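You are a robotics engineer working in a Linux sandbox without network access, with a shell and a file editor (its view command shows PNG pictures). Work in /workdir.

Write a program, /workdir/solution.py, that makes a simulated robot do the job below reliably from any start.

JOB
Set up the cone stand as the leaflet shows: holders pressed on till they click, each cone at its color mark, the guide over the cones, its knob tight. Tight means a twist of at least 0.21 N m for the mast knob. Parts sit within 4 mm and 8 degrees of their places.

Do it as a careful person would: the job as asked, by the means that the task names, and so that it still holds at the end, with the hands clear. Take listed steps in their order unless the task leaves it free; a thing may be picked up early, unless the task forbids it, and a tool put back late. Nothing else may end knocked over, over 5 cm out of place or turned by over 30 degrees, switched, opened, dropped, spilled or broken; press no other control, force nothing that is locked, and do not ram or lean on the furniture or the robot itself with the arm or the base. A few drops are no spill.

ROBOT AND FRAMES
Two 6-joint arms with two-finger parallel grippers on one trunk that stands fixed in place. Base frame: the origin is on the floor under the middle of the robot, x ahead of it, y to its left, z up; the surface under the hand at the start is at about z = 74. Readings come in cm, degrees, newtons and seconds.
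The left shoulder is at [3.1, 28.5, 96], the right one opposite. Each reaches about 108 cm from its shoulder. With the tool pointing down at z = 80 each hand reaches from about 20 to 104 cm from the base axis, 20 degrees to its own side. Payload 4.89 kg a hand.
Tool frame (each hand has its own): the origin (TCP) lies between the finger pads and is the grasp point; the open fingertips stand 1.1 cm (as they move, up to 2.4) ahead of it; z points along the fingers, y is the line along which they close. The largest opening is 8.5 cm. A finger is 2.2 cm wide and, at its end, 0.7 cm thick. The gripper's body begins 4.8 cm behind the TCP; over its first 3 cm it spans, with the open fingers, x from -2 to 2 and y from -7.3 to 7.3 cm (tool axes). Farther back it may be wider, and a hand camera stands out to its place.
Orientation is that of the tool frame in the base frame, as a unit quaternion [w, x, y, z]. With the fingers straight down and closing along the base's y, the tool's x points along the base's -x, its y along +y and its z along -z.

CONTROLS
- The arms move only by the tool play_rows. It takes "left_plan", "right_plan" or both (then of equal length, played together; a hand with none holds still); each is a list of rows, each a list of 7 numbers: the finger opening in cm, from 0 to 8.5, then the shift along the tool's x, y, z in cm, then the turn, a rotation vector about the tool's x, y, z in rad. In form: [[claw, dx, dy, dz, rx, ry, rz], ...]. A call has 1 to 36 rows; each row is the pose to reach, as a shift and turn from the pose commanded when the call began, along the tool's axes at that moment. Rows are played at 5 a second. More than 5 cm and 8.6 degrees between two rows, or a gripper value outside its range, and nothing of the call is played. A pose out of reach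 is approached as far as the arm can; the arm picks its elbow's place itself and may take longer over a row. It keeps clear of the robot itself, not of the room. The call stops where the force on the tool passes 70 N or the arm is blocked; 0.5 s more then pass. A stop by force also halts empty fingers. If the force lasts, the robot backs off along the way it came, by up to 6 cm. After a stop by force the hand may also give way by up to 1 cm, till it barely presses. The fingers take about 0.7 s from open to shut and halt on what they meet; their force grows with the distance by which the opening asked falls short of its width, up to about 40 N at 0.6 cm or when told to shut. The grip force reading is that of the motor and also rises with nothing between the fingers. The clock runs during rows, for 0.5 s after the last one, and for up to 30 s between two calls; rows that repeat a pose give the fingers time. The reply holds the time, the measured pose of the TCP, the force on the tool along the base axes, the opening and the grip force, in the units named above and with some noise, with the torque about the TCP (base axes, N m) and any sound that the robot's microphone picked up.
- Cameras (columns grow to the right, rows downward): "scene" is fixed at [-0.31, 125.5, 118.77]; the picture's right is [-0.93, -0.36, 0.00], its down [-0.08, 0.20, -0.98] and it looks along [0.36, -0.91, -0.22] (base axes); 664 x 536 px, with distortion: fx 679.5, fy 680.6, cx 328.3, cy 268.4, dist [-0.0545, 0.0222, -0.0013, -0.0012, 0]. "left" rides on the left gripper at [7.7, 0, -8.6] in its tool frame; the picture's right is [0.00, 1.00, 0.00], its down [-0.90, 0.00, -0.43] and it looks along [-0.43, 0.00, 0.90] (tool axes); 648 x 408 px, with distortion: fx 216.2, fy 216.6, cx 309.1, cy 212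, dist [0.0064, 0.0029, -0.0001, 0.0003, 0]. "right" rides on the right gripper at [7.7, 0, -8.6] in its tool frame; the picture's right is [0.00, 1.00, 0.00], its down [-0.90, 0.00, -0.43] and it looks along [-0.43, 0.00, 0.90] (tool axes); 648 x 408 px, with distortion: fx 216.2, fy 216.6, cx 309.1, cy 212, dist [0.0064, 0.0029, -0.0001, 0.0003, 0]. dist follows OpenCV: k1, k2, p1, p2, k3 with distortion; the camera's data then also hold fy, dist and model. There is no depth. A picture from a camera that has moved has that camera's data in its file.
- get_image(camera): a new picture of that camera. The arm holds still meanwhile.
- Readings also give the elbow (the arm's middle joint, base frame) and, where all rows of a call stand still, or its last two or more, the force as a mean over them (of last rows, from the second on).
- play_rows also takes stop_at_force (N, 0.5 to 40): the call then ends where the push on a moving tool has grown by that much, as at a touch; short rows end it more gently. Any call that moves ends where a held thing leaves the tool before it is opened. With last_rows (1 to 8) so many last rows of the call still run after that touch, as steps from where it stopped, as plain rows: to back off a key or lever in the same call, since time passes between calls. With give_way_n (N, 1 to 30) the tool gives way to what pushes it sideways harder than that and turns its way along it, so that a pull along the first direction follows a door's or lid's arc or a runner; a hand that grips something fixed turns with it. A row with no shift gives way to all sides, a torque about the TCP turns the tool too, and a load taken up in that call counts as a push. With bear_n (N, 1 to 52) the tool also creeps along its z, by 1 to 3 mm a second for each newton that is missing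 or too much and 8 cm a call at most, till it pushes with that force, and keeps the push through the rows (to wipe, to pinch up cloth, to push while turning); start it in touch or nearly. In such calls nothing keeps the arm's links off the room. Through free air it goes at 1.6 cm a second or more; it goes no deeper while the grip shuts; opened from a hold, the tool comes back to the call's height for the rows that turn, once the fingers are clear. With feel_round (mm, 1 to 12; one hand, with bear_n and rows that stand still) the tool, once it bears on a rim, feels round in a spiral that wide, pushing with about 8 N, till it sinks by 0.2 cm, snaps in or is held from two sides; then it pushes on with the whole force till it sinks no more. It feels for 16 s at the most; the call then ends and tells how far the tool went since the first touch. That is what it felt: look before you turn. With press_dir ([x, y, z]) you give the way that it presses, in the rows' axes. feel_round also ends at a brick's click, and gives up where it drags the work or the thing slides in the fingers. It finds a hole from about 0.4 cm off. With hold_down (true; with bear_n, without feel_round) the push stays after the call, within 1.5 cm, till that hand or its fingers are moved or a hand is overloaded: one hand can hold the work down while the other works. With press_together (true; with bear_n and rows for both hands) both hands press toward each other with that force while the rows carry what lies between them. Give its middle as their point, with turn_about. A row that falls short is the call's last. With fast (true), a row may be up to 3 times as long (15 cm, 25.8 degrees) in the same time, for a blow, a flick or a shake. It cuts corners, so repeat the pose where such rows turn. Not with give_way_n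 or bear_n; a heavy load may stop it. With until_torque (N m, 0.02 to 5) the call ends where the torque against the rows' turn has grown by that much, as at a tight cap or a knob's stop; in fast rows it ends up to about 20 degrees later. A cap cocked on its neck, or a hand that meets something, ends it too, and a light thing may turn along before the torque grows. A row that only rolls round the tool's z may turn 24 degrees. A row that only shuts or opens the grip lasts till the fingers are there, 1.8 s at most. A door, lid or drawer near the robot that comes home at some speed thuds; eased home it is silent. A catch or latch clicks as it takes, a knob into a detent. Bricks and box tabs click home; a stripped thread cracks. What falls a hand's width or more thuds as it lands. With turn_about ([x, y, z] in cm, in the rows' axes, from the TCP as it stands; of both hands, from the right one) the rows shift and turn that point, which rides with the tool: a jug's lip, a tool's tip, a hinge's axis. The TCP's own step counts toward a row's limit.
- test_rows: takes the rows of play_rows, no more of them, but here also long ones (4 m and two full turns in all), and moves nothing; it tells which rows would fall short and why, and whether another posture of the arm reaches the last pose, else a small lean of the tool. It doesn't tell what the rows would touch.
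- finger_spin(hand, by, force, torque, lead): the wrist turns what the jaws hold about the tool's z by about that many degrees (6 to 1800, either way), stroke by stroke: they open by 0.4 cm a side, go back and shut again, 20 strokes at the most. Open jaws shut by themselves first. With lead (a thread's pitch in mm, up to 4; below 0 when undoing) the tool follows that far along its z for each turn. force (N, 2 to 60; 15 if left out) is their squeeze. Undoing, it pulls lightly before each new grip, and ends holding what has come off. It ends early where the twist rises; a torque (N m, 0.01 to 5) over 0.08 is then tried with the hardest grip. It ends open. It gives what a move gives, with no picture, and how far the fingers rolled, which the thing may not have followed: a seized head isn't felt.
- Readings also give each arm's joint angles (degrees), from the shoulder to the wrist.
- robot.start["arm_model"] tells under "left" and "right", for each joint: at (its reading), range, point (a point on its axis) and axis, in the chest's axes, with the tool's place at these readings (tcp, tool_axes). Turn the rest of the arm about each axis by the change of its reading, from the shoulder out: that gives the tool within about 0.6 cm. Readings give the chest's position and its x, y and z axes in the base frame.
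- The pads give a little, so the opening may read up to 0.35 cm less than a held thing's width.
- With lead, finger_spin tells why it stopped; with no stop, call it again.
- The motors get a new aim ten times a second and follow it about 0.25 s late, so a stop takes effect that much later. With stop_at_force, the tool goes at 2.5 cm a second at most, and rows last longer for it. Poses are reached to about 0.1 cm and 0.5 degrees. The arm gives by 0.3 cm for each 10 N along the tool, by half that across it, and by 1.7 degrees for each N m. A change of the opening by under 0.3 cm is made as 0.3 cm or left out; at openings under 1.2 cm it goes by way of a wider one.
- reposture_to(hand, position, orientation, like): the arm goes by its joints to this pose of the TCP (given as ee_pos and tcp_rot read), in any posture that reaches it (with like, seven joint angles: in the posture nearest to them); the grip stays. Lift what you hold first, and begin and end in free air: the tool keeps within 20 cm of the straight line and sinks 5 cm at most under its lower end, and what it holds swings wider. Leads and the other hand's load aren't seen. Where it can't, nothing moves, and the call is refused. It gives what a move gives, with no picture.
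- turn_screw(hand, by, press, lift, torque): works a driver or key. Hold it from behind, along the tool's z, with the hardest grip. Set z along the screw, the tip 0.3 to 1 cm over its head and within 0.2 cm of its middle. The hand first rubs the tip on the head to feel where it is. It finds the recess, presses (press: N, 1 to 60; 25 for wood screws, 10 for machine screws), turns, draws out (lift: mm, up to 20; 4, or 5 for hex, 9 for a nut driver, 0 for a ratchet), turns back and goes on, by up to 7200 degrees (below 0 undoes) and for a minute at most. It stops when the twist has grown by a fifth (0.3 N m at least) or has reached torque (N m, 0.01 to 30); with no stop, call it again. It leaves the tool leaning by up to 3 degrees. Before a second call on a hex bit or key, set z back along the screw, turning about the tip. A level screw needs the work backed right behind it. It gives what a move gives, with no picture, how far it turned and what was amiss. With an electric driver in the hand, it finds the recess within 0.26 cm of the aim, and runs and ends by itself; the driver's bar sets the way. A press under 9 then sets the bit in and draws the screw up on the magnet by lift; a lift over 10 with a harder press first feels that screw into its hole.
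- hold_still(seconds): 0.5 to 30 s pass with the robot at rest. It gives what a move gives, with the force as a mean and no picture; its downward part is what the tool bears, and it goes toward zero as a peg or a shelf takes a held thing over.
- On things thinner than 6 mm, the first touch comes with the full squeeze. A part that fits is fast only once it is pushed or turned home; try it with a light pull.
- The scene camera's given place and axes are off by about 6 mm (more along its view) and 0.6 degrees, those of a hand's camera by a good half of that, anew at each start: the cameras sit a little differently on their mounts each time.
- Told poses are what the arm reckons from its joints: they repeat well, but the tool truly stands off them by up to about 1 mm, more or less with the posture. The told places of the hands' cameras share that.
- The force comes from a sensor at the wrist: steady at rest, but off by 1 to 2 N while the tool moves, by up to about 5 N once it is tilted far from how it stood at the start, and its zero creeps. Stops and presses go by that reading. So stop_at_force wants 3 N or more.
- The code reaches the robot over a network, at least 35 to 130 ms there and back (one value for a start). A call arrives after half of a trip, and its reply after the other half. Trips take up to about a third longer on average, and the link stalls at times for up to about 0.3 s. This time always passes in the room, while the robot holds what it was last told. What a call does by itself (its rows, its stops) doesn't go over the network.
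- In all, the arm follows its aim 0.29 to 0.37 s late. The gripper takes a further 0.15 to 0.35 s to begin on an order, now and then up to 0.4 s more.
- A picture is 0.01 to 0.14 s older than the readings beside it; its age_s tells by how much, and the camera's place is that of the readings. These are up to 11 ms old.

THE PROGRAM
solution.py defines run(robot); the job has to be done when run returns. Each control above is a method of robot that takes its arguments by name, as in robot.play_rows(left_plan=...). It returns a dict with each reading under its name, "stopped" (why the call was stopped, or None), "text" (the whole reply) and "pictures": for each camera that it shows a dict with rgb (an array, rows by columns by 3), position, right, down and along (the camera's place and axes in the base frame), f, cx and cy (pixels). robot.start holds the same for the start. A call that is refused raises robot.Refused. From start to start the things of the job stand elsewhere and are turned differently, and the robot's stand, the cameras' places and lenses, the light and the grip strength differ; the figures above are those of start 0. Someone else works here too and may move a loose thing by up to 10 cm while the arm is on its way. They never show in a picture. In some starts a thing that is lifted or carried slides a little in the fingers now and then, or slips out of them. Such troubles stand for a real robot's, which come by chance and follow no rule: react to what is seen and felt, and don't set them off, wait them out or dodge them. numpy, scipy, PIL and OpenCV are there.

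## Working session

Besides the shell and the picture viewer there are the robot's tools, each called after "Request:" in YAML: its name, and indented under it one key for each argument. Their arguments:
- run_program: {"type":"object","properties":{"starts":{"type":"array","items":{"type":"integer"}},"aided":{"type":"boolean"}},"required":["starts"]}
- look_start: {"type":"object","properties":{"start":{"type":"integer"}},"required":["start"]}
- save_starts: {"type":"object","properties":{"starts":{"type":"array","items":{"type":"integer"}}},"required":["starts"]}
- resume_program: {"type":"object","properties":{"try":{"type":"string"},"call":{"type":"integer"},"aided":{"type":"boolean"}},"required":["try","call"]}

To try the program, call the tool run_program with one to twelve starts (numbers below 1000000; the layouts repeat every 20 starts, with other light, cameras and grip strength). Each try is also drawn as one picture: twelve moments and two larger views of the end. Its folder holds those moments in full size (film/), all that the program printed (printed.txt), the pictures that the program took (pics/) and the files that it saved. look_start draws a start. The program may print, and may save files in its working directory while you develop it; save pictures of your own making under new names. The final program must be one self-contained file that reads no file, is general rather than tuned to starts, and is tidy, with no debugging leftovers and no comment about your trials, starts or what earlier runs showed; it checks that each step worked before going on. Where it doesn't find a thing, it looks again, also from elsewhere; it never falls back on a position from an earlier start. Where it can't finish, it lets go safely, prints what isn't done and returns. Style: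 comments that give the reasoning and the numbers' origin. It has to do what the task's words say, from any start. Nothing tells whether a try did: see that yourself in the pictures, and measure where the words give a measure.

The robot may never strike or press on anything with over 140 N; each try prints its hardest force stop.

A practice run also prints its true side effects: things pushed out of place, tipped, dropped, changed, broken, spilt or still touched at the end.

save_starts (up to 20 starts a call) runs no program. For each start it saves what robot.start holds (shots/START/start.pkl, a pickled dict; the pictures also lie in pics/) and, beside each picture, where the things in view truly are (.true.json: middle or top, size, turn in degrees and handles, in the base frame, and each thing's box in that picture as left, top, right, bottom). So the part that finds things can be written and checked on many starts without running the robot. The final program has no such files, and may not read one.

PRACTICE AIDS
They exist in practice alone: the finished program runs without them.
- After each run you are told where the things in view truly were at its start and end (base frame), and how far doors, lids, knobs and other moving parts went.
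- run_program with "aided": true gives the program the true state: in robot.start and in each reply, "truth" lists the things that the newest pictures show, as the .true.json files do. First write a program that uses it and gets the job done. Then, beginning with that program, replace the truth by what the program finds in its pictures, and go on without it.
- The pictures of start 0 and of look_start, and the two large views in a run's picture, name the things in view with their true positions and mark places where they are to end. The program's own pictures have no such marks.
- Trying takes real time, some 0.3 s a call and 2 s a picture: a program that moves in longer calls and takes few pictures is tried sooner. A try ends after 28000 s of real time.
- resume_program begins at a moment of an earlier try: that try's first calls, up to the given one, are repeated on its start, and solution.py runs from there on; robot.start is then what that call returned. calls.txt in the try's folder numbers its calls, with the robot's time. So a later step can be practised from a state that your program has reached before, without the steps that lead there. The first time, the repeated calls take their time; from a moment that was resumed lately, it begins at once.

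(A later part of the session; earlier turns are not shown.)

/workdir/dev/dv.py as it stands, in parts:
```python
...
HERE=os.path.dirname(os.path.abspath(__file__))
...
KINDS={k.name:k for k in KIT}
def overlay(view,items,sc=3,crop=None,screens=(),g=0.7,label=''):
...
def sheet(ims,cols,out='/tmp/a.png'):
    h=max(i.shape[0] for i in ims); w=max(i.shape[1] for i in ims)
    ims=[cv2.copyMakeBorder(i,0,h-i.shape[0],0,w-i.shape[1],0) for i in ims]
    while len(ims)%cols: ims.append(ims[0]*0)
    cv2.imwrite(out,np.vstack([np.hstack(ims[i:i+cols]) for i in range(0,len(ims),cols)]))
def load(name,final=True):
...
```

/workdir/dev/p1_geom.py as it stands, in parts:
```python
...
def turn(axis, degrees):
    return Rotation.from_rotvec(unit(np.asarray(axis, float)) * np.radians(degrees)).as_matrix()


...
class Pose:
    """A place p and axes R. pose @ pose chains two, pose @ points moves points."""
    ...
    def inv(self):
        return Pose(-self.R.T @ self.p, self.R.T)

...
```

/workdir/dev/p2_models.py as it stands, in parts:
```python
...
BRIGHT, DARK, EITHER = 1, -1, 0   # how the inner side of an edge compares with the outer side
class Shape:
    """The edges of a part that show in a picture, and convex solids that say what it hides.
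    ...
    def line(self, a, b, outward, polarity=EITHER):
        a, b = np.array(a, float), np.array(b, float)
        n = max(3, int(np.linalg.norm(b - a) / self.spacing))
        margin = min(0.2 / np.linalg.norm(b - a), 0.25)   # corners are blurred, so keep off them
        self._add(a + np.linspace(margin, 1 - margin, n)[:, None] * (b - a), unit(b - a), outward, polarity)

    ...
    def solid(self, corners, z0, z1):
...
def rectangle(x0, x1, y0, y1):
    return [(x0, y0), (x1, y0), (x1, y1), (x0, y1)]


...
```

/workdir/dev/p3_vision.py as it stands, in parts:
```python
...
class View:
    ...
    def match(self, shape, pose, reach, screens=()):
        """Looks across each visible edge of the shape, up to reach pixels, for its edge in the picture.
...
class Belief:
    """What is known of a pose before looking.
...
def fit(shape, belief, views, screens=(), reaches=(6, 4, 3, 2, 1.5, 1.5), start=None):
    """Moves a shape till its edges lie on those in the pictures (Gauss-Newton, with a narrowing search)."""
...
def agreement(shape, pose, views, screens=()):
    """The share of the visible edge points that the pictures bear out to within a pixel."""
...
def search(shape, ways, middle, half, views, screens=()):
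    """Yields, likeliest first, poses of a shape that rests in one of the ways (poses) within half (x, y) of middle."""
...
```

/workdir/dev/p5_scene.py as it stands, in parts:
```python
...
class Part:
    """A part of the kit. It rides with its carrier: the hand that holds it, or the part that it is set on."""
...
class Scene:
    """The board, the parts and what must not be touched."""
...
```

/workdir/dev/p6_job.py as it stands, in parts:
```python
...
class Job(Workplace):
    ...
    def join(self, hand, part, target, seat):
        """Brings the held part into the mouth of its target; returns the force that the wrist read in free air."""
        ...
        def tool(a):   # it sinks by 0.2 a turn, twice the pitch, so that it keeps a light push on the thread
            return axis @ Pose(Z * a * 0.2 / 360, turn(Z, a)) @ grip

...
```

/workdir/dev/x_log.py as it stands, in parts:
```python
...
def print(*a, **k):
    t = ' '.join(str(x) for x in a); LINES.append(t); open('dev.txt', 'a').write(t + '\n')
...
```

View /tmp/a.png

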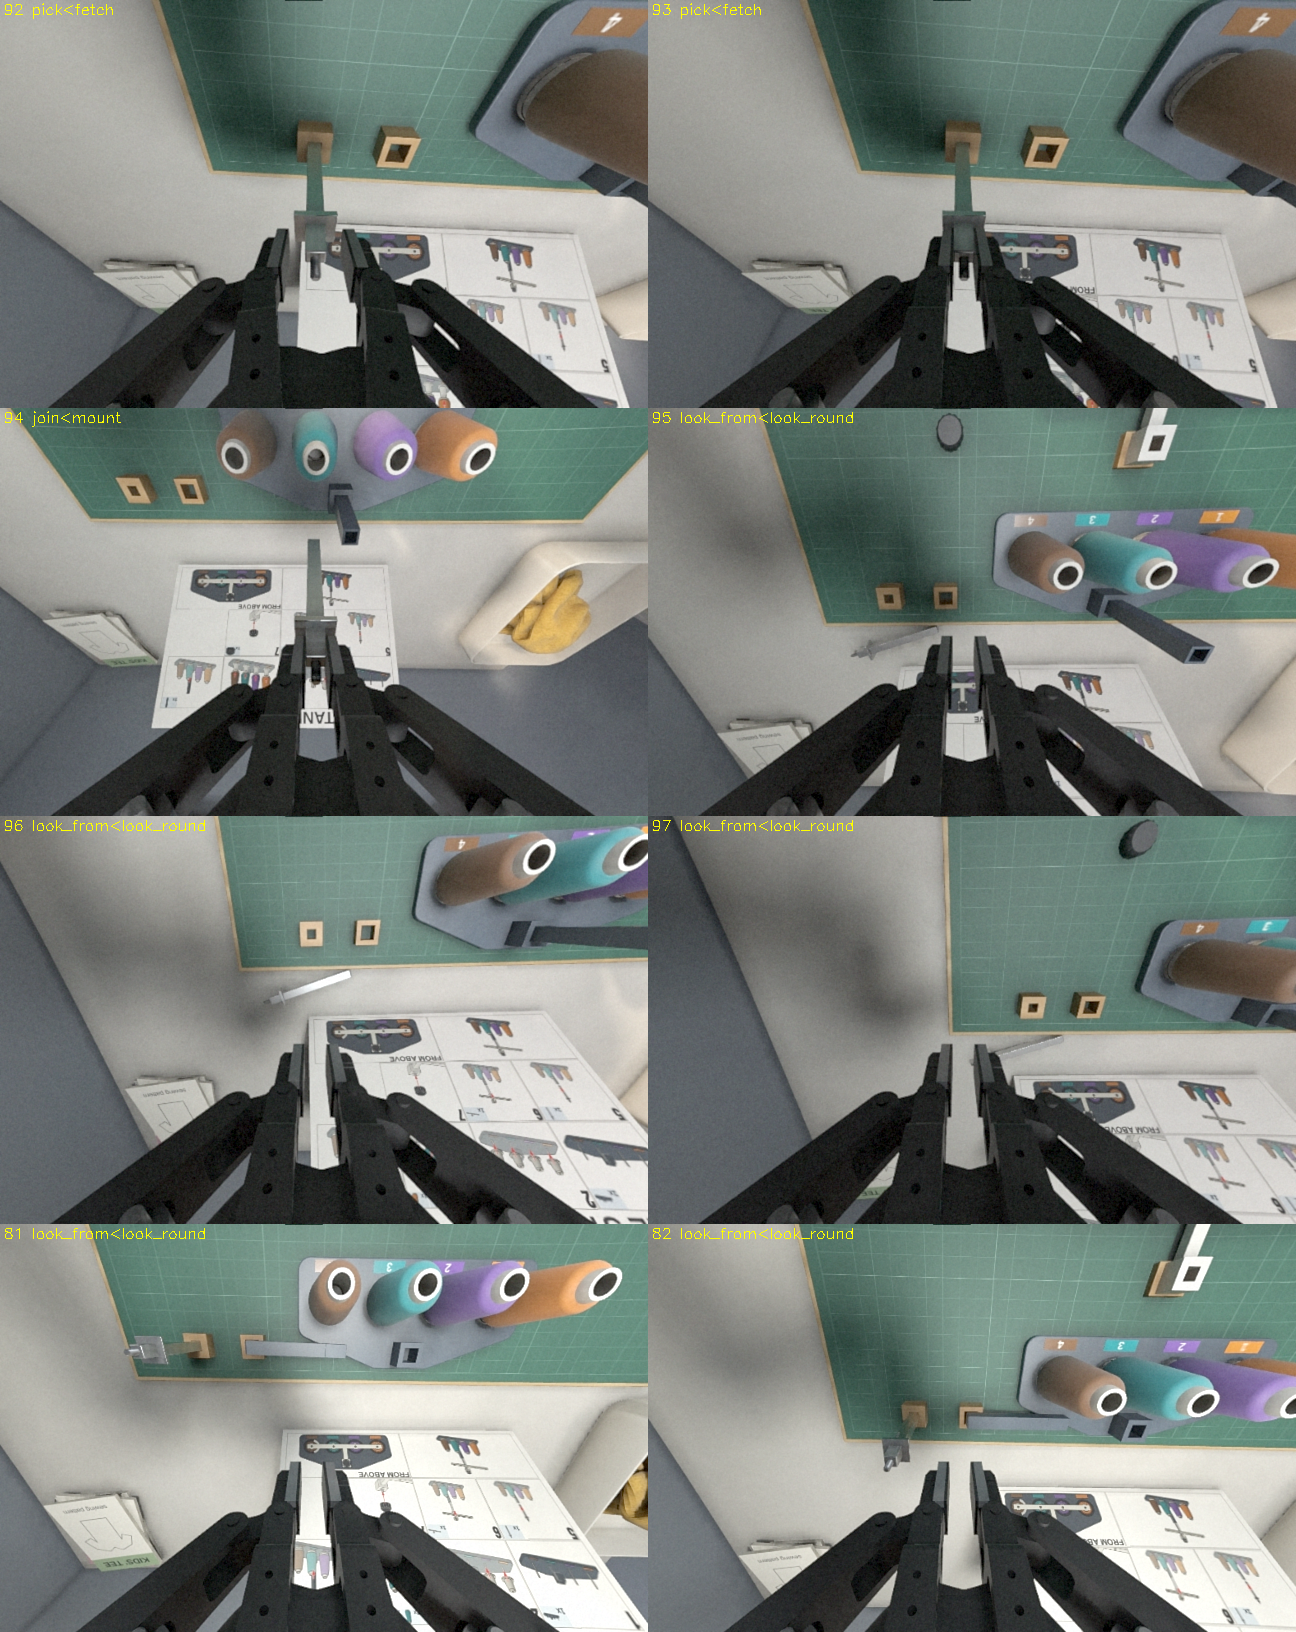

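```bash
cd /workdir/dev; ls ../runs/024_start5; cat > /tmp/t.py <<'E'
import sys,re,json,glob,numpy as np
for d in sorted(glob.glob('/workdir/runs/024_start*')):
    s=int(d.split('start')[1]); T={}
    for f in glob.glob(f'/workdir/shots/{s}/pics/*.true.json'):
        j=json.load(open(f))
        for t in (j if isinstance(j,list) else j.get('things',j)):
            T[(t['name'],tuple(t.get('middle',t.get('top'))))]=t
    out=[]
    for l in open(d+'/dev.txt'):
        if l.startswith('MOUNT'): break
        m=re.match(r'\s+stock (\w+) (\d) ([\d.]+) \[(.*?)\]',l)
        if m and m[1] not in('base','guide'):
            p=np.array(m[4].split(),float); e=min(np.linalg.norm(np.array(k[1][:2])-p[:2]) for k in T)
            out.append(f'{m[1][:2]}{m[2]}:{m[3]}/{e:.1f}')
    print(s,' '.join(out))
E
python3 /tmp/t.py; for s in 8 9 10 11; do echo == $s; grep -n -A3 "Trouble\|peck [1-9]" ../runs/024_start$s/dev.txt | cut -c1-170 | head -40; done
```

```text
calls.txt
dev.txt
film
film.png
log.pkl
pics
printed.txt
snap_128.pkl
snap_157.pkl
snap_171.pkl
snap_184.pkl
snap_210.pkl
snap_236.pkl
snap_261.pkl
snap_286.pkl
snap_312.pkl
snap_328.pkl
snap_341.pkl
snap_347.pkl
snap_358.pkl
snap_364.pkl
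snap_375.pkl
snap_381.pkl
snap_392.pkl
snap_403.pkl
snap_417.pkl
snap_423.pkl
snap_434.pkl
snap_71.pkl
snap_99.pkl
solution.py
== 8
132:Trouble with the cone: stopped in row 6 (left hand): the held thing left the tool.
133-SNAP free_hands  call 264 cpu 40
134-   stock cone 0 0.91 [46.407 33.423 75.02 ] -1 0 [np.float64(0.91), np.float64(0.35), np.float64(0.38), np.float64(0.48)]
135-   colours [0.119]
--
161:   peck 1 sunk -0.04 off [0.119 0.042] [ 0.4 -0.5  0.9] stop
162:   peck 2 sunk -0.03 off [0.069 0.102] [ 1.  -0.2  0.7] stop
163:   peck 3 sunk -0.05 off [-0.051  0.132] [ 0.6 -0.4  1. ] stop
164-   grip mast 0 0.88 pad [-0.006  0.002  0.004] foot [-0.011 -0.018  0.004] rot [ 0.098 -0.025  0.303] w 1.79 80
165-   grip mast 0.1 0.87 pad [-0.066  0.003  0.075] foot [ 0.046 -0.019  0.074] rot [0.108 0.539 0.299] w 1.79 80
166-   measure base 0.72 moved [-0.025  0.002 -0.003] top [61.583  3.595 82.568] yaw -0.5 tilt 0.0 80
167:   peck 4 sunk 1.02 off [-0.08   0.005] [ 0.5 -0.4 -0.3] None
168-   press 20 left [0.114 0.073 0.01 ] [-1.8 -1.5 19.2] False
169-   measure base 0.72 moved [ 0.031 -0.02  -0.003] top [61.614  3.576 82.566] yaw -0.5 tilt 0.0 81
170-   measure mast 0.89 moved [-0.05  0.01 -0.  ] top [67.925  3.53  90.567] yaw 0.1 tilt 0.2 81
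== 9
25:Trouble with the holder: stopped in row 8 (right hand): the held thing left the tool.
26-SNAP free_hands  call 80 cpu 27
27-   track guide 0.83 [59.831 -1.378 75.91 ] -1.0 0.0 26
28-   track knob 0.83 [ 60.286 -22.094  74.908] -1.1 0.0 26
--
135:Trouble with the cone: stopped in row 6 (left hand): the held thing left the tool.
136-SNAP free_hands  call 292 cpu 61
137-   stock cone 0 0.79 [73.509 18.708 74.917] -1 0 [np.float64(0.79), np.float64(0.37)]
138-   colours [0.426 1.676]
== 10
199:   peck 1 sunk 0.65 off [ 0.095 -0.004] [0.2 0.  1.7] stop
200-   turn -45 0.019 3.0 [0.1 0.5 0.5] 0 False
201-   turn -45 0.029 2.84 [1.3 0.8 2.5] 0 False
202-   turn -45 0.017 3.0 [0.9 0.4 3. ] 0 False
== 11
200:   peck 1 sunk 0.62 off [ 0.147 -0.009] [0.  0.6 1.3] stop
201-   turn -80 0.009 3.01 [ 0.7  0.9 -0.2] 0 False
202-   turn -80 0.011 2.91 [ 0.7  0.6 -0.1] 0 False
203-   turn -80 0.043 2.94 [1.  1.4 2.4] 0 FalseTraceback (most recent call last):
  File "/tmp/t.py", line 7, in <module>
    T[(t['name'],tuple(t.get('middle',t.get('top'))))]=t
                 ~~~~~^^^^^^^^^^^^^^^^^^^^^^^^^^^^^^
TypeError: 'NoneType' object is not iterable
```

```bash
cd /workdir/dev; ls ../shots/5/pics; python3 -c "
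import json;j=json.load(open('/workdir/shots/5/pics/000_scene.true.json'));print(json.dumps(j)[:900])"; grep -h "stock" ../runs/024_start*/dev.txt | cut -c1-70 | awk '{print $2,$3,$4}' | sort | awk '{k=$1" "$2; a[k]=a[k]" "$3} END{for(k in a) print k":"a[k]}' | sort | cut -c1-250
```

```text
000_left.json
000_left.png
000_left.true.json
000_right.json
000_right.png
000_right.true.json
000_scene.json
000_scene.png
000_scene.true.json
{"time_s": 0.0, "things": [{"name": "cone stand base", "centre": [62.8, 12.6, 78.7], "size": [31.0, 13.5, 7.6], "yaw": -91.0, "tilt": 0, "foot_top_z": [74.9, 82.5], "box": [305, 186, 419, 329]}, {"name": "thread cone", "centre": [65.3, 47.7, 80.6], "size": [5.7, 5.4, 11.4], "yaw": 165.0, "tilt": 0, "foot_top_z": [74.9, 86.3], "box": [290, 82, 316, 134]}, {"name": "thread cone", "centre": [44.6, 38.2, 80.6], "size": [5.7, 5.4, 11.4], "yaw": 170.0, "tilt": 0, "foot_top_z": [74.9, 86.3], "box": [211, 146, 243, 199]}, {"name": "thread cone", "centre": [59.6, 35.7, 80.6], "size": [5.7, 5.4, 11.4], "yaw": -171.0, "tilt": 0, "foot_top_z": [74.9, 86.3], "box": [288, 129, 316, 182]}, {"name": "thread cone", "centre": [55.3, 44.7, 80.6], "size": [5.7, 5.4, 11.4], "yaw": -77.0, "tilt": 0, "foot_top_z": [74.9, 86.3], "box": [251, 107, 279, 159]}, {"name": "lower mast", "centre": [66.3, -9.4, 81.9], 
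base 0: 0.6 0.62 0.67 0.68 0.68 0.7 0.72 0.73 0.73 0.74 0.75 0.75 0.77 0.77 0.78 0.81
base 1: 0.52
base 4: 0.52
cone 0: 0.77 0.78 0.79 0.79 0.79 0.79 0.82 0.83 0.83 0.83 0.83 0.84 0.84 0.84 0.85 0.85 0.85 0.86 0.87 0.88 0.88 0.89 0.89 0.89 0.89 0.9 0.91 0.91 0.91 0.91 0.92 0.92 0.94 0.95
guide 0: 0.64 0.65 0.68 0.69 0.71 0.72 0.73 0.74 0.75 0.76 0.77 0.77 0.78 0.79 0.85
guide 1: 0.53
holder 0: 0.64 0.66 0.69 0.71 0.73 0.74 0.74 0.76 0.77 0.77 0.77 0.78 0.78 0.79 0.8 0.8 0.81 0.81 0.83 0.84 0.84 0.84 0.84 0.85 0.86 0.86 0.86 0.87 0.87 0.9 0.9 0.93
holder 2: 0.66
holder 3: 0.57
knob 0: 0.78 0.81 0.83 0.84 0.87 0.88 0.9 0.9
mast 0: 0.63 0.67 0.68 0.71 0.73 0.74 0.76 0.77
mast 3: 0.75 0.8
rod 0: 0.66 0.7 0.71 0.72 0.73 0.73 0.74 0.76 0.8
rod 4: 0.47 0.5 0.51 0.58
```

```bash
cd /workdir/dev; sed -i "s/tuple(t.get('middle',t.get('top')))/tuple(t['centre'])/" /tmp/t.py; python3 /tmp/t.py; grep -B1 -A12 "Trouble with the holder" ../runs/024_start{5,9}/dev.txt | cut -c1-190
```

```text
10 co0:0.94/0.1 co0:0.9/0.1 co0:0.86/0.1 co0:0.79/0.0 ma0:0.76/0.0 ro0:0.74/0.1 ho0:0.87/0.0 ho0:0.84/0.1 ho0:0.83/0.1 ho0:0.78/0.1 kn0:0.88/0.1
11 co0:0.95/0.2 co0:0.88/0.2 co0:0.84/0.2 co0:0.77/0.2 ma0:0.63/0.2 ro0:0.66/0.2 ho0:0.76/0.3 ho0:0.74/0.2 ho0:0.73/0.2 ho0:0.64/0.2 kn0:0.81/0.2
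12 co0:0.92/0.1 co0:0.88/0.1 co0:0.83/0.1 co0:0.82/0.1 ma0:0.73/0.1 ro0:0.72/0.1 ho0:0.85/0.1 ho0:0.81/0.0 ho0:0.77/0.1 ho0:0.69/0.0 kn0:0.83/0.1
2 co0:0.85/0.1 co0:0.84/0.1 co0:0.83/0.1 co0:0.78/0.0 ma0:0.77/0.1 ro0:0.76/0.1 ho0:0.9/0.1 ho0:0.86/0.1 ho0:0.84/0.0 ho0:0.71/0.1 kn0:0.9/0.1
5 co0:0.92/0.1 co0:0.89/0.1 co0:0.83/0.1 co0:0.79/0.1 ma0:0.74/0.1 ro0:0.73/0.0 ho0:0.9/0.1 ho0:0.87/0.1 ho0:0.86/0.1 ho0:0.86/0.1 kn0:0.9/0.0
6 co0:0.87/0.1 co0:0.85/0.1 co0:0.85/0.0 co0:0.79/0.1 ma0:0.67/0.1 ro0:0.71/0.1 ho0:0.77/0.1 ho0:0.74/0.0 ho0:0.66/0.2 kn0:0.78/0.1 ho3:0.57/0.8
8 co0:0.91/0.1 co0:0.89/0.1 co0:0.89/0.0 co0:0.84/0.0 ma0:0.68/0.1 ro0:0.7/0.1 ho0:0.84/0.1 ho0:0.81/0.1 ho0:0.8/0.1 ho0:0.79/0.1 kn0:0.87/0.1
9 co0:0.91/0.0 co0:0.91/0.0 co0:0.89/0.1 co0:0.83/0.0 ma0:0.71/0.1 ro0:0.73/0.1 ho0:0.84/0.1 ho0:0.8/0.0 ho0:0.78/0.1 ho0:0.77/0.0 kn0:0.84/0.1
../runs/024_start5/dev.txt-   track holder 0.82 [ 47.915 -23.773  74.887] -1.4 0.0 41
../runs/024_start5/dev.txt:Trouble with the holder: stopped in row 10 (right hand): the held thing left the tool.
../runs/024_start5/dev.txt-SNAP free_hands  call 171 cpu 33
../runs/024_start5/dev.txt-   track mast 0.92 [66.349 -9.411 74.88 ] -1.4 0.2 45
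../runs/024_start5/dev.txt-   track rod 0.82 [ 66.19  -17.396  74.894] -0.0 0.2 45
../runs/024_start5/dev.txt-   track knob 0.91 [43.187 -5.572 74.87 ] -1.4 0.0 45
../runs/024_start5/dev.txt-   stock holder 0 0.93 [ 52.969 -13.684  74.88 ] -1 0 [np.float64(0.93)]
../runs/024_start5/dev.txt-SNAP mount holder call 184 cpu 35
../runs/024_start5/dev.txt-MOUNT holder [ 52.969 -13.684  74.88 ]
../runs/024_start5/dev.txt-   track holder 0.93 [ 53.004 -13.659  74.879] -1.4 0.0 46
../runs/024_start5/dev.txt-   plan 0.01 False
../runs/024_start5/dev.txt-   pick holder right heading -1 lean 0 tool tilt 0
../runs/024_start5/dev.txt-   track holder 0.89 [ 53.008 -13.653  74.88 ] -1.4 0.0 46
../runs/024_start5/dev.txt-   track holder 0.8 [ 52.991 -13.64   74.872] -1.4 0.0 48
--
../runs/024_start9/dev.txt-   track holder 0.8 [ 55.517 -28.275  74.899] -1.1 0.0 22
../runs/024_start9/dev.txt:Trouble with the holder: stopped in row 8 (right hand): the held thing left the tool.
../runs/024_start9/dev.txt-SNAP free_hands  call 80 cpu 27
../runs/024_start9/dev.txt-   track guide 0.83 [59.831 -1.378 75.91 ] -1.0 0.0 26
../runs/024_start9/dev.txt-   track knob 0.83 [ 60.286 -22.094  74.908] -1.1 0.0 26
../runs/024_start9/dev.txt-   stock holder 2 0.66 [ 52.225 -19.808  77.248] 94 105 [np.float64(0.66), np.float64(0.46), np.float64(0.45), np.float64(0.36)]
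../runs/024_start9/dev.txt-SNAP mount holder call 93 cpu 47
../runs/024_start9/dev.txt-MOUNT holder [ 52.225 -19.808  77.248]
../runs/024_start9/dev.txt-   track holder 0.61 [ 52.188 -19.844  77.352] 93.8 105.8 28
../runs/024_start9/dev.txt-   plan 4.09 (array([62.441, 25.2  , 74.918]), 0)
../runs/024_start9/dev.txt-   pick holder left heading -89 lean 70 tool tilt 38
../runs/024_start9/dev.txt-   track holder 0.56 [ 52.167 -19.774  77.493] 92.9 109.0 28
../runs/024_start9/dev.txt-   track holder 0.64 [ 52.195 -19.896  77.47 ] 93.1 109.0 30
../runs/024_start9/dev.txt-   grip holder 0 0.36 pad [0.005 0.004 0.003] foot [ 0.006 -0.014  0.003] rot [0.009 0.004 0.46 ] w 3.2 32
```

```bash
cd /workdir/dev; cat > /tmp/t.py <<'E'
import sys,re,json,glob,numpy as np,cv2
print(cv2.__version__, hasattr(cv2,'createLineSegmentDetector'))
for s in range(20):
    T={}
    for f in glob.glob(f'/workdir/shots/{s}/pics/*.true.json'):
        for t in json.load(open(f))['things']: T[t['name']]=t
    b=T.get('cone stand board'); l=T.get('cone stand leaflet')
    print(s,b and b['centre'],b and b['yaw'],l and (l['centre'],l['size'],l['yaw'],l['tilt'],l['foot_top_z']),[k for k in T if not any(w in k for w in('cone','mast','guide'))])
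ims=[cv2.resize(cv2.imread(f'/workdir/shots/{s}/pics/000_scene.png'),None,fx=.5,fy=.5,interpolation=cv2.INTER_AREA) for s in range(20)]
cv2.imwrite('/tmp/a.png',np.vstack([np.hstack(ims[i:i+5]) for i in range(0,20,5)]))
E
python3 /tmp/t.py
```

```text
4.12.0 True
0 [56.0, 6.6, 75.6] -90.0 ([86.6, 5.5, 87.3], [42.0, 19.3, 26.5], -85.0, 0, [74.0, 100.5]) []
1 [56.3, 1.9, 75.6] -90.0 ([87.7, 7.7, 87.3], [42.0, 19.3, 26.5], -101.0, 0, [74.0, 100.5]) []
2 [66.4, 12.9, 75.6] -89.0 None []
3 [61.3, -2.5, 75.6] -90.0 None []
4 [51.2, 10.2, 75.6] -90.0 ([84.4, 15.3, 87.3], [42.0, 19.3, 26.5], -95.0, 0, [74.0, 100.5]) []
5 [56.2, 12.8, 75.6] -91.0 ([90.3, 14.9, 87.3], [42.0, 19.3, 26.5], -90.0, 0, [74.0, 100.5]) []
6 [71.5, -4.0, 75.6] -90.0 None []
7 [72.0, 11.3, 75.6] -90.0 None []
8 [56.8, 3.7, 75.6] -91.0 None []
9 [65.9, -1.5, 75.6] -91.0 None []
10 [71.1, -0.1, 75.6] -90.0 None []
11 [66.4, 5.3, 75.6] -90.0 None []
12 [56.5, 11.0, 75.6] -90.0 ([89.8, 1.8, 87.3], [42.0, 19.3, 26.5], -85.0, 0, [74.0, 100.5]) []
13 [66.2, 9.6, 75.6] -90.0 None []
14 [56.3, -6.5, 75.6] -90.0 ([86.2, -11.9, 87.3], [42.0, 19.3, 26.5], -87.0, 0, [74.0, 100.5]) []
15 [71.5, 6.0, 75.6] -90.0 None []
16 [71.5, 6.0, 75.6] -90.0 None []
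17 [61.8, 11.0, 75.6] -90.0 None []
18 [71.5, 11.0, 75.6] -90.0 None []
19 [71.1, -0.4, 75.6] -90.0 None []
```

View /tmp/a.png

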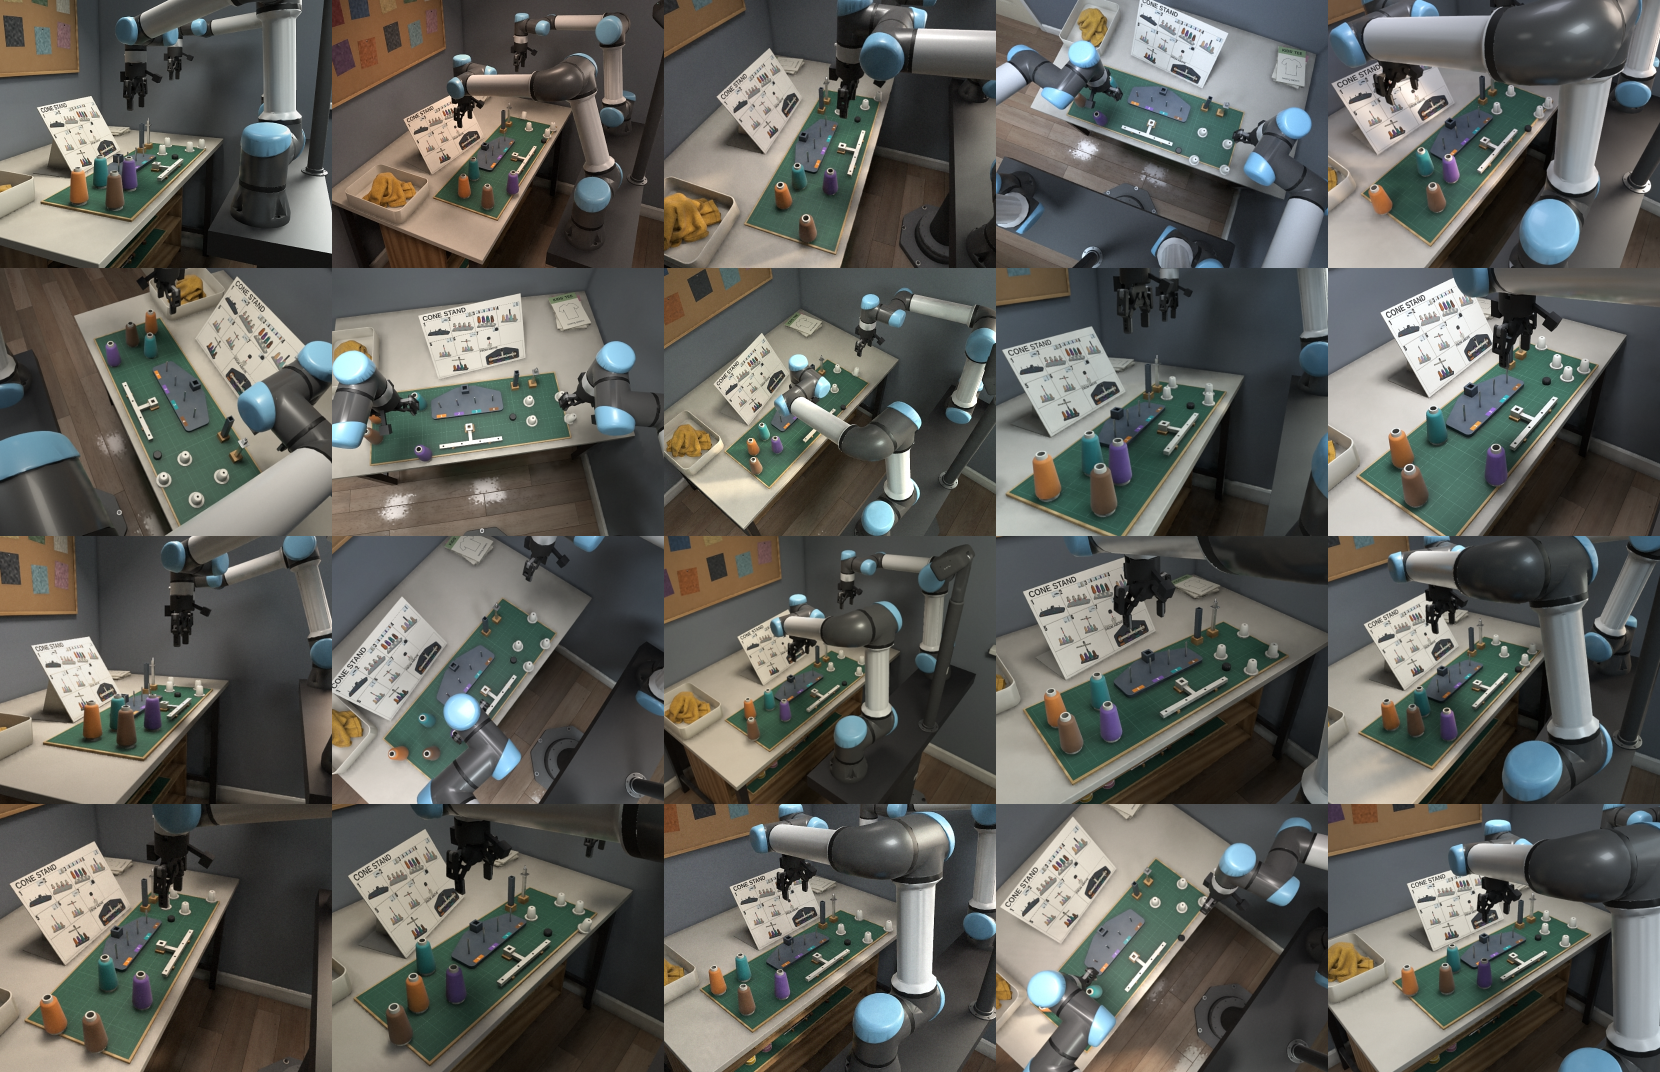

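```bash
cd /workdir/dev; cat > /tmp/t.py <<'E'
import re,glob,numpy as np
for d in sorted(glob.glob('/workdir/runs/024_start*')):
    L=[l for l in open(d+'/dev.txt') if l.startswith('   grip')]
    o=[]
    for a,b in zip(L[::2],L[1::2]):
        f=lambda l:(l.split()[1],float(l.split()[3]),np.array(re.search(r'foot \[(.*?)\]',l)[1].split(),float))
        a,b=f(a),f(b); o.append(f'{a[0][:2]} {a[1]:.2f}/{b[1]:.2f} {np.abs(b[2]).max():.2f}')
    print(d[-7:],' | '.join(o))
E
python3 /tmp/t.py; sed -n 150,167p ../runs/024_start8/dev.txt | cut -c1-170;  grep -B14 "peck 1" ../runs/024_start1[01]/dev.txt | cut -c25-200
```

```text
start10 ho 0.70/0.76 0.06 | ho 0.76/0.83 0.10 | ho 0.76/0.80 0.05 | ho 0.78/0.81 0.04 | co 0.89/0.89 0.03 | co 0.86/0.86 0.03 | co 0.83/0.83 0.03 | co 0.95/0.95 0.04 | ma 0.90/0.87 0.15 | ro 0.88/0.84 0.12 | gu 0.70/0.71 0.02 | kn 0.81/0.87 0.14
start11 ho 0.71/0.85 0.18 | ho 0.74/0.82 0.04 | ho 0.69/0.77 0.05 | ho 0.71/0.80 0.20 | co 0.86/0.89 0.10 | co 0.85/0.87 0.08 | co 0.79/0.84 0.14 | co 0.66/0.84 0.23 | ma 0.75/0.66 0.56 | ro 0.72/0.74 0.23 | gu 0.76/0.80 0.02 | kn 0.84/0.88 0.10
start12 ho 0.70/0.82 0.18 | ho 0.71/0.84 0.15 | ho 0.73/0.85 0.17 | ho 0.71/0.81 0.16 | co 0.89/0.91 0.03 | co 0.86/0.86 0.06 | co 0.40/0.66 0.45 | co 0.81/0.82 0.02 | ma 0.85/0.84 0.06 | ro 0.78/0.75 0.41 | gu 0.75/0.75 0.03 | kn 0.82/0.88 0.12
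_start2 ho 0.71/0.77 0.16 | ho 0.73/0.83 0.16 | ho 0.73/0.77 0.18 | ho 0.75/0.83 0.18 | co 0.87/0.86 0.04 | co 0.82/0.83 0.05 | co 0.81/0.82 0.06 | co 0.86/0.86 0.04 | ma 0.82/0.84 0.08 | ro 0.87/0.89 0.12
_start5 ho 0.69/0.79 0.21 | ho 0.77/0.82 0.14 | ho 0.75/0.83 0.21 | ho 0.77/0.83 0.12 | co 0.89/0.89 0.03 | co 0.83/0.83 0.03 | co 0.82/0.85 0.07 | co 0.83/0.84 0.08
_start6 ho 0.72/0.83 0.18 | ho 0.74/0.82 0.18 | ho 0.70/0.79 0.17 | ho 0.71/0.72 0.02 | co 0.90/0.90 0.02 | co 0.83/0.84 0.01 | co 0.81/0.82 0.06 | co 0.92/0.92 0.10 | ma 0.82/0.79 0.46 | ro 0.78/0.78 0.05 | gu 0.81/0.81 0.01 | kn 0.78/0.84 0.03
_start8 ho 0.75/0.81 0.06 | ho 0.70/0.74 0.02 | ho 0.71/0.73 0.04 | ho 0.77/0.82 0.10 | co 0.89/0.89 0.04 | co 0.87/0.86 0.03 | co 0.82/0.82 0.04 | co 0.86/0.85 0.04 | ma 0.81/0.78 0.17 | ma 0.88/0.87 0.07 | ro 0.76/0.81 0.53 | gu 0.82/0.81 0.01 | kn 0.80/0.87 0.03
_start9 ho 0.36/0.65 0.16 | ho 0.70/0.76 0.13 | ho 0.66/0.78 0.20 | ho 0.67/0.81 0.29 | ho 0.71/0.80 0.17 | co 0.86/0.88 0.06 | co 0.85/0.85 0.01 | co 0.82/0.83 0.04 | co 0.86/0.88 0.08 | ma 0.84/0.81 0.13 | ro 0.71/0.79 0.07 | gu 0.80/0.80 0.04 | kn 0.80/0.84 0.05
SNAP mount mast call 300 cpu 45
MOUNT mast [ 67.099 -18.471  75.016]
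   track mast 0.94 [ 67.142 -18.414  75.011] -0.5 0.5 75
   plan 0.16 False
   pick mast right heading 0 lean 0 tool tilt 1
   track mast 0.94 [ 67.063 -18.488  75.015] -0.5 0.2 75
   track mast 0.9 [ 67.028 -18.497  75.01 ] -0.9 0.2 77
   grip mast 0 0.81 pad [0.    0.003 0.006] foot [ 0.001 -0.013  0.006] rot [0.079 0.002 0.086] w 1.79 79
   grip mast 0.1 0.78 pad [-0.032 -0.002  0.067] foot [ 0.169 -0.002  0.064] rot [0.001 0.976 0.101] w 1.79 79
   measure base 0.7 moved [-0.058 -0.061 -0.008] top [61.609  3.592 82.571] yaw -0.5 tilt 0.0 79
   peck 0 sunk -0.02 off [-0.001  0.022] [0.7 0.2 1.4] stop
   peck 1 sunk -0.04 off [0.119 0.042] [ 0.4 -0.5  0.9] stop
   peck 2 sunk -0.03 off [0.069 0.102] [ 1.  -0.2  0.7] stop
   peck 3 sunk -0.05 off [-0.051  0.132] [ 0.6 -0.4  1. ] stop
   grip mast 0 0.88 pad [-0.006  0.002  0.004] foot [-0.011 -0.018  0.004] rot [ 0.098 -0.025  0.303] w 1.79 80
   grip mast 0.1 0.87 pad [-0.066  0.003  0.075] foot [ 0.046 -0.019  0.074] rot [0.108 0.539 0.299] w 1.79 80
   measure base 0.72 moved [-0.025  0.002 -0.003] top [61.583  3.595 82.568] yaw -0.5 tilt 0.0 80
   peck 4 sunk 1.02 off [-0.08   0.005] [ 0.5 -0.4 -0.3] None
txt-SNAP mount knob call 371 cpu 47
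txt-MOUNT knob [ 66.798 -21.556  75.021]
txt-   track knob 0.9 [ 66.845 -21.516  75.02 ] 0.3 0.0 90
txt-   plan 1.35 False
txt-   pick knob right heading 0 lean 10 tool tilt 10
txt-   track knob 0.86 [ 66.858 -21.498  75.015] 0.3 0.0 90
txt-   track knob 0.8 [ 66.976 -21.481  75.007] 0.3 0.0 92
txt-   grip knob 0 0.81 pad [-0.     0.014 -0.001] foot [ 0.     0.014 -0.001] rot [-0.006  0.013 -0.011] w 3.0 96
txt-   grip knob 0.1 0.87 pad [ 0.095  0.017 -0.128] foot [ 0.144  0.017 -0.136] rot [-0.027  1.721 -0.024] w 3.0 96
txt-   measure base 0.7 moved [0.011 0.017 0.   ] top [75.951 -0.078 82.563] yaw 0.6 tilt 0.0 96
txt-   measure mast 0.77 moved [-0.074 -0.06   0.006] top [82.041 -0.043 90.567] yaw 1.1 tilt 1.0 96
txt-   measure rod 0.84 moved [ 0.017  0.031 -0.042] top [ 81.479  -0.037 103.098] yaw -0.7 tilt 2.5 96
txt-   measure guide 0.88 moved [ 0.763 -0.011  0.07 ] top [ 81.483  -0.052 102.022] yaw 0.6 tilt 3.6 96
txt-   peck 0 sunk 0.19 off [-0.029  0.016] [ 1.  -0.1 -0.5] stop
txt:   peck 1 sunk 0.65 off [ 0.095 -0.004] [0.2 0.  1.7] stop

txt-SNAP mount knob call 376 cpu 46
txt-MOUNT knob [ 58.809 -13.303  74.826]
txt-   track knob 0.78 [ 58.841 -13.324  74.826] 0.2 0.0 90
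txt-   plan 1.07 False
txt-   pick knob left heading 0 lean 0 tool tilt 0
txt-   track knob 0.63 [ 58.976 -13.237  74.825] 0.2 0.0 90
txt-   track knob 0.66 [ 59.01  -13.28   74.821] 0.2 0.0 92
txt-   grip knob 0 0.84 pad [-0.003  0.003  0.001] foot [-0.003  0.004  0.001] rot [-0.042  0.015 -0.007] w 3.01 96
txt-   grip knob 0.1 0.88 pad [ 0.05   0.006 -0.067] foot [ 0.099  0.006 -0.067] rot [ 0.018  1.952 -0.028] w 3.01 96
txt-   measure base 0.7 moved [ 0.017 -0.026 -0.   ] top [70.961  5.224 82.409] yaw 0.6 tilt 0.1 96
txt-   measure mast 0.71 moved [ 0.056  0.025 -0.003] top [77.087  5.305 90.397] yaw -0.6 tilt 1.0 96
txt-   measure rod 0.84 moved [ 0.018  0.044 -0.022] top [ 76.712   5.304 102.939] yaw -0.0 tilt 1.4 96
txt-   measure guide 0.86 moved [0.593 0.013 0.106] top [ 76.576   5.4   101.823] yaw 0.6 tilt 3.1 96
txt-   peck 0 sunk 0.05 off [ 0.045 -0.012] [-0.5  0.   1.8] stop
txt:   peck 1 sunk 0.62 off [ 0.147 -0.009] [0.  0.6 1.3] stop
```

```bash
cd /workdir/dev; cat >> dv.py <<'E'
def scene_of(path):
    st=pickle.load(open(os.path.join(HERE,'../runs',path),'rb'))
    sc=Scene(Pose(*st['board'])); sc.parts=[]
    for d in st['parts']:
        p=Part(KINDS[d['kind']]); p.local=Pose(*d['local']); p.colour=d['colour']; p.lost=d.get('lost',False)
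        for k in ('seat','home'): setattr(p,k,d.get(k) and Pose(*d[k]))
        sc.parts.append(p)
    for d,p in zip(st['parts'],sc.parts):
        if d['carrier'] and d['carrier'][0]=='part': p.carrier=sc.parts[d['carrier'][1]]
        elif d['carrier']: p.local=Pose(*st['hands'][d['carrier'][1]]['pose'])@p.local; p.lost=True
    for k,(solids,hull,p) in st['blocks'].items():
        s=Shape(); s.solids,s.hull=solids,hull; sc.blocks[KINDS.get(k,k)]=(s,Pose(*p))
    return sc
E
cat > /tmp/t.py <<'E'
import sys; sys.path.insert(0,'/workdir/dev')
from dv import *
L=Shape(1.0)
L.line((0,-21,0),(0,21,0),-Z,EITHER); L.line((0,-21,29.7),(0,21,29.7),Z,BRIGHT)
for s in (1,-1): L.line((0,21*s,0),(0,21*s,29.7),Y*s,BRIGHT)
L.solid(rectangle(0,0.1,-21,21),0,29.7)
ims=[]
for run in ('024_start5','024_start2','024_start12','024_start10'):
    V=load(run); sc=scene_of(run+'/'+sorted(f for f in os.listdir('../runs/'+run) if f.startswith('snap') and len(f)==11)[0])
    views=[v for v in V[:22] if v.tag.startswith('look_from<calib') and abs(v.tool.p[2]-102.9)<1]
    print([v.no for v in views])
    t=time.time()
    ways=[Pose((0,0,-0.9),turn(Z,a)@turn(Y,26.8)) for a in range(-16,17,2)]
    g=list(itertools.islice(search(L,ways,sc.board@(24,0,0),(8,16),views),3))
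    for q in g:
        p=fit(L,Belief(q,(1,1,0.05,0.05,1,2)),views)
        print(run,sc.board.inv()@p.p,p.p,round(p.yaw,1),round(p.tilt,1),round(agreement(L,p,views),2),round(time.time()-t,1))
    p=fit(L,Belief(g[0],(1,1,0.05,0.05,1,2)),views)
    ims+=[overlay(v,[(L,p)],1,label=run+' '+str(v.no)) for v in views[:2]]
sheet(ims,2)
E
python3 /tmp/t.py
```

```text
[2, 11, 12]
024_start5 [15.583  5.316 -0.901] [72.103 17.564 73.98 ] -1.1 27.3 0.68 2.5
024_start5 [15.636 -2.981 -0.901] [71.954  9.268 73.979] -1.1 27.0 0.69 2.5
024_start5 [24.544  2.975 -0.896] [81.005 15.007 73.984] -0.6 26.8 0.86 2.5
[2, 11]
024_start2 [16.017 -4.523 -0.899] [82.292  8.846 74.039] 0.8 26.9 0.75 1.7
024_start2 [16.026 -6.997 -0.894] [82.322  6.372 74.045] 0.8 26.8 0.71 1.7
024_start2 [16.01  -3.567 -0.896] [82.276  9.801 74.042] 0.8 26.8 0.76 1.7
[2, 11]
024_start12 [24.206 -9.644 -0.9  ] [80.541  1.144 73.984] 4.7 27.7 0.89 1.5
024_start12 [15.96  -3.712 -0.906] [72.285  7.063 73.978] 0.1 27.1 0.76 1.5
024_start12 [15.957 -5.411 -0.901] [72.285  5.363 73.983] 0.1 26.8 0.72 1.5
[2, 11]
024_start10 [20.877  2.517 -0.9  ] [91.931  2.17  74.118] 5.3 27.3 0.93 1.5
024_start10 [15.97   0.805 -0.899] [87.034  0.432 74.118] 0.6 26.6 0.78 1.6
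024_start10 [15.995 -5.107 -0.897] [87.091 -5.48  74.119] 0.6 26.8 0.72 1.6
```

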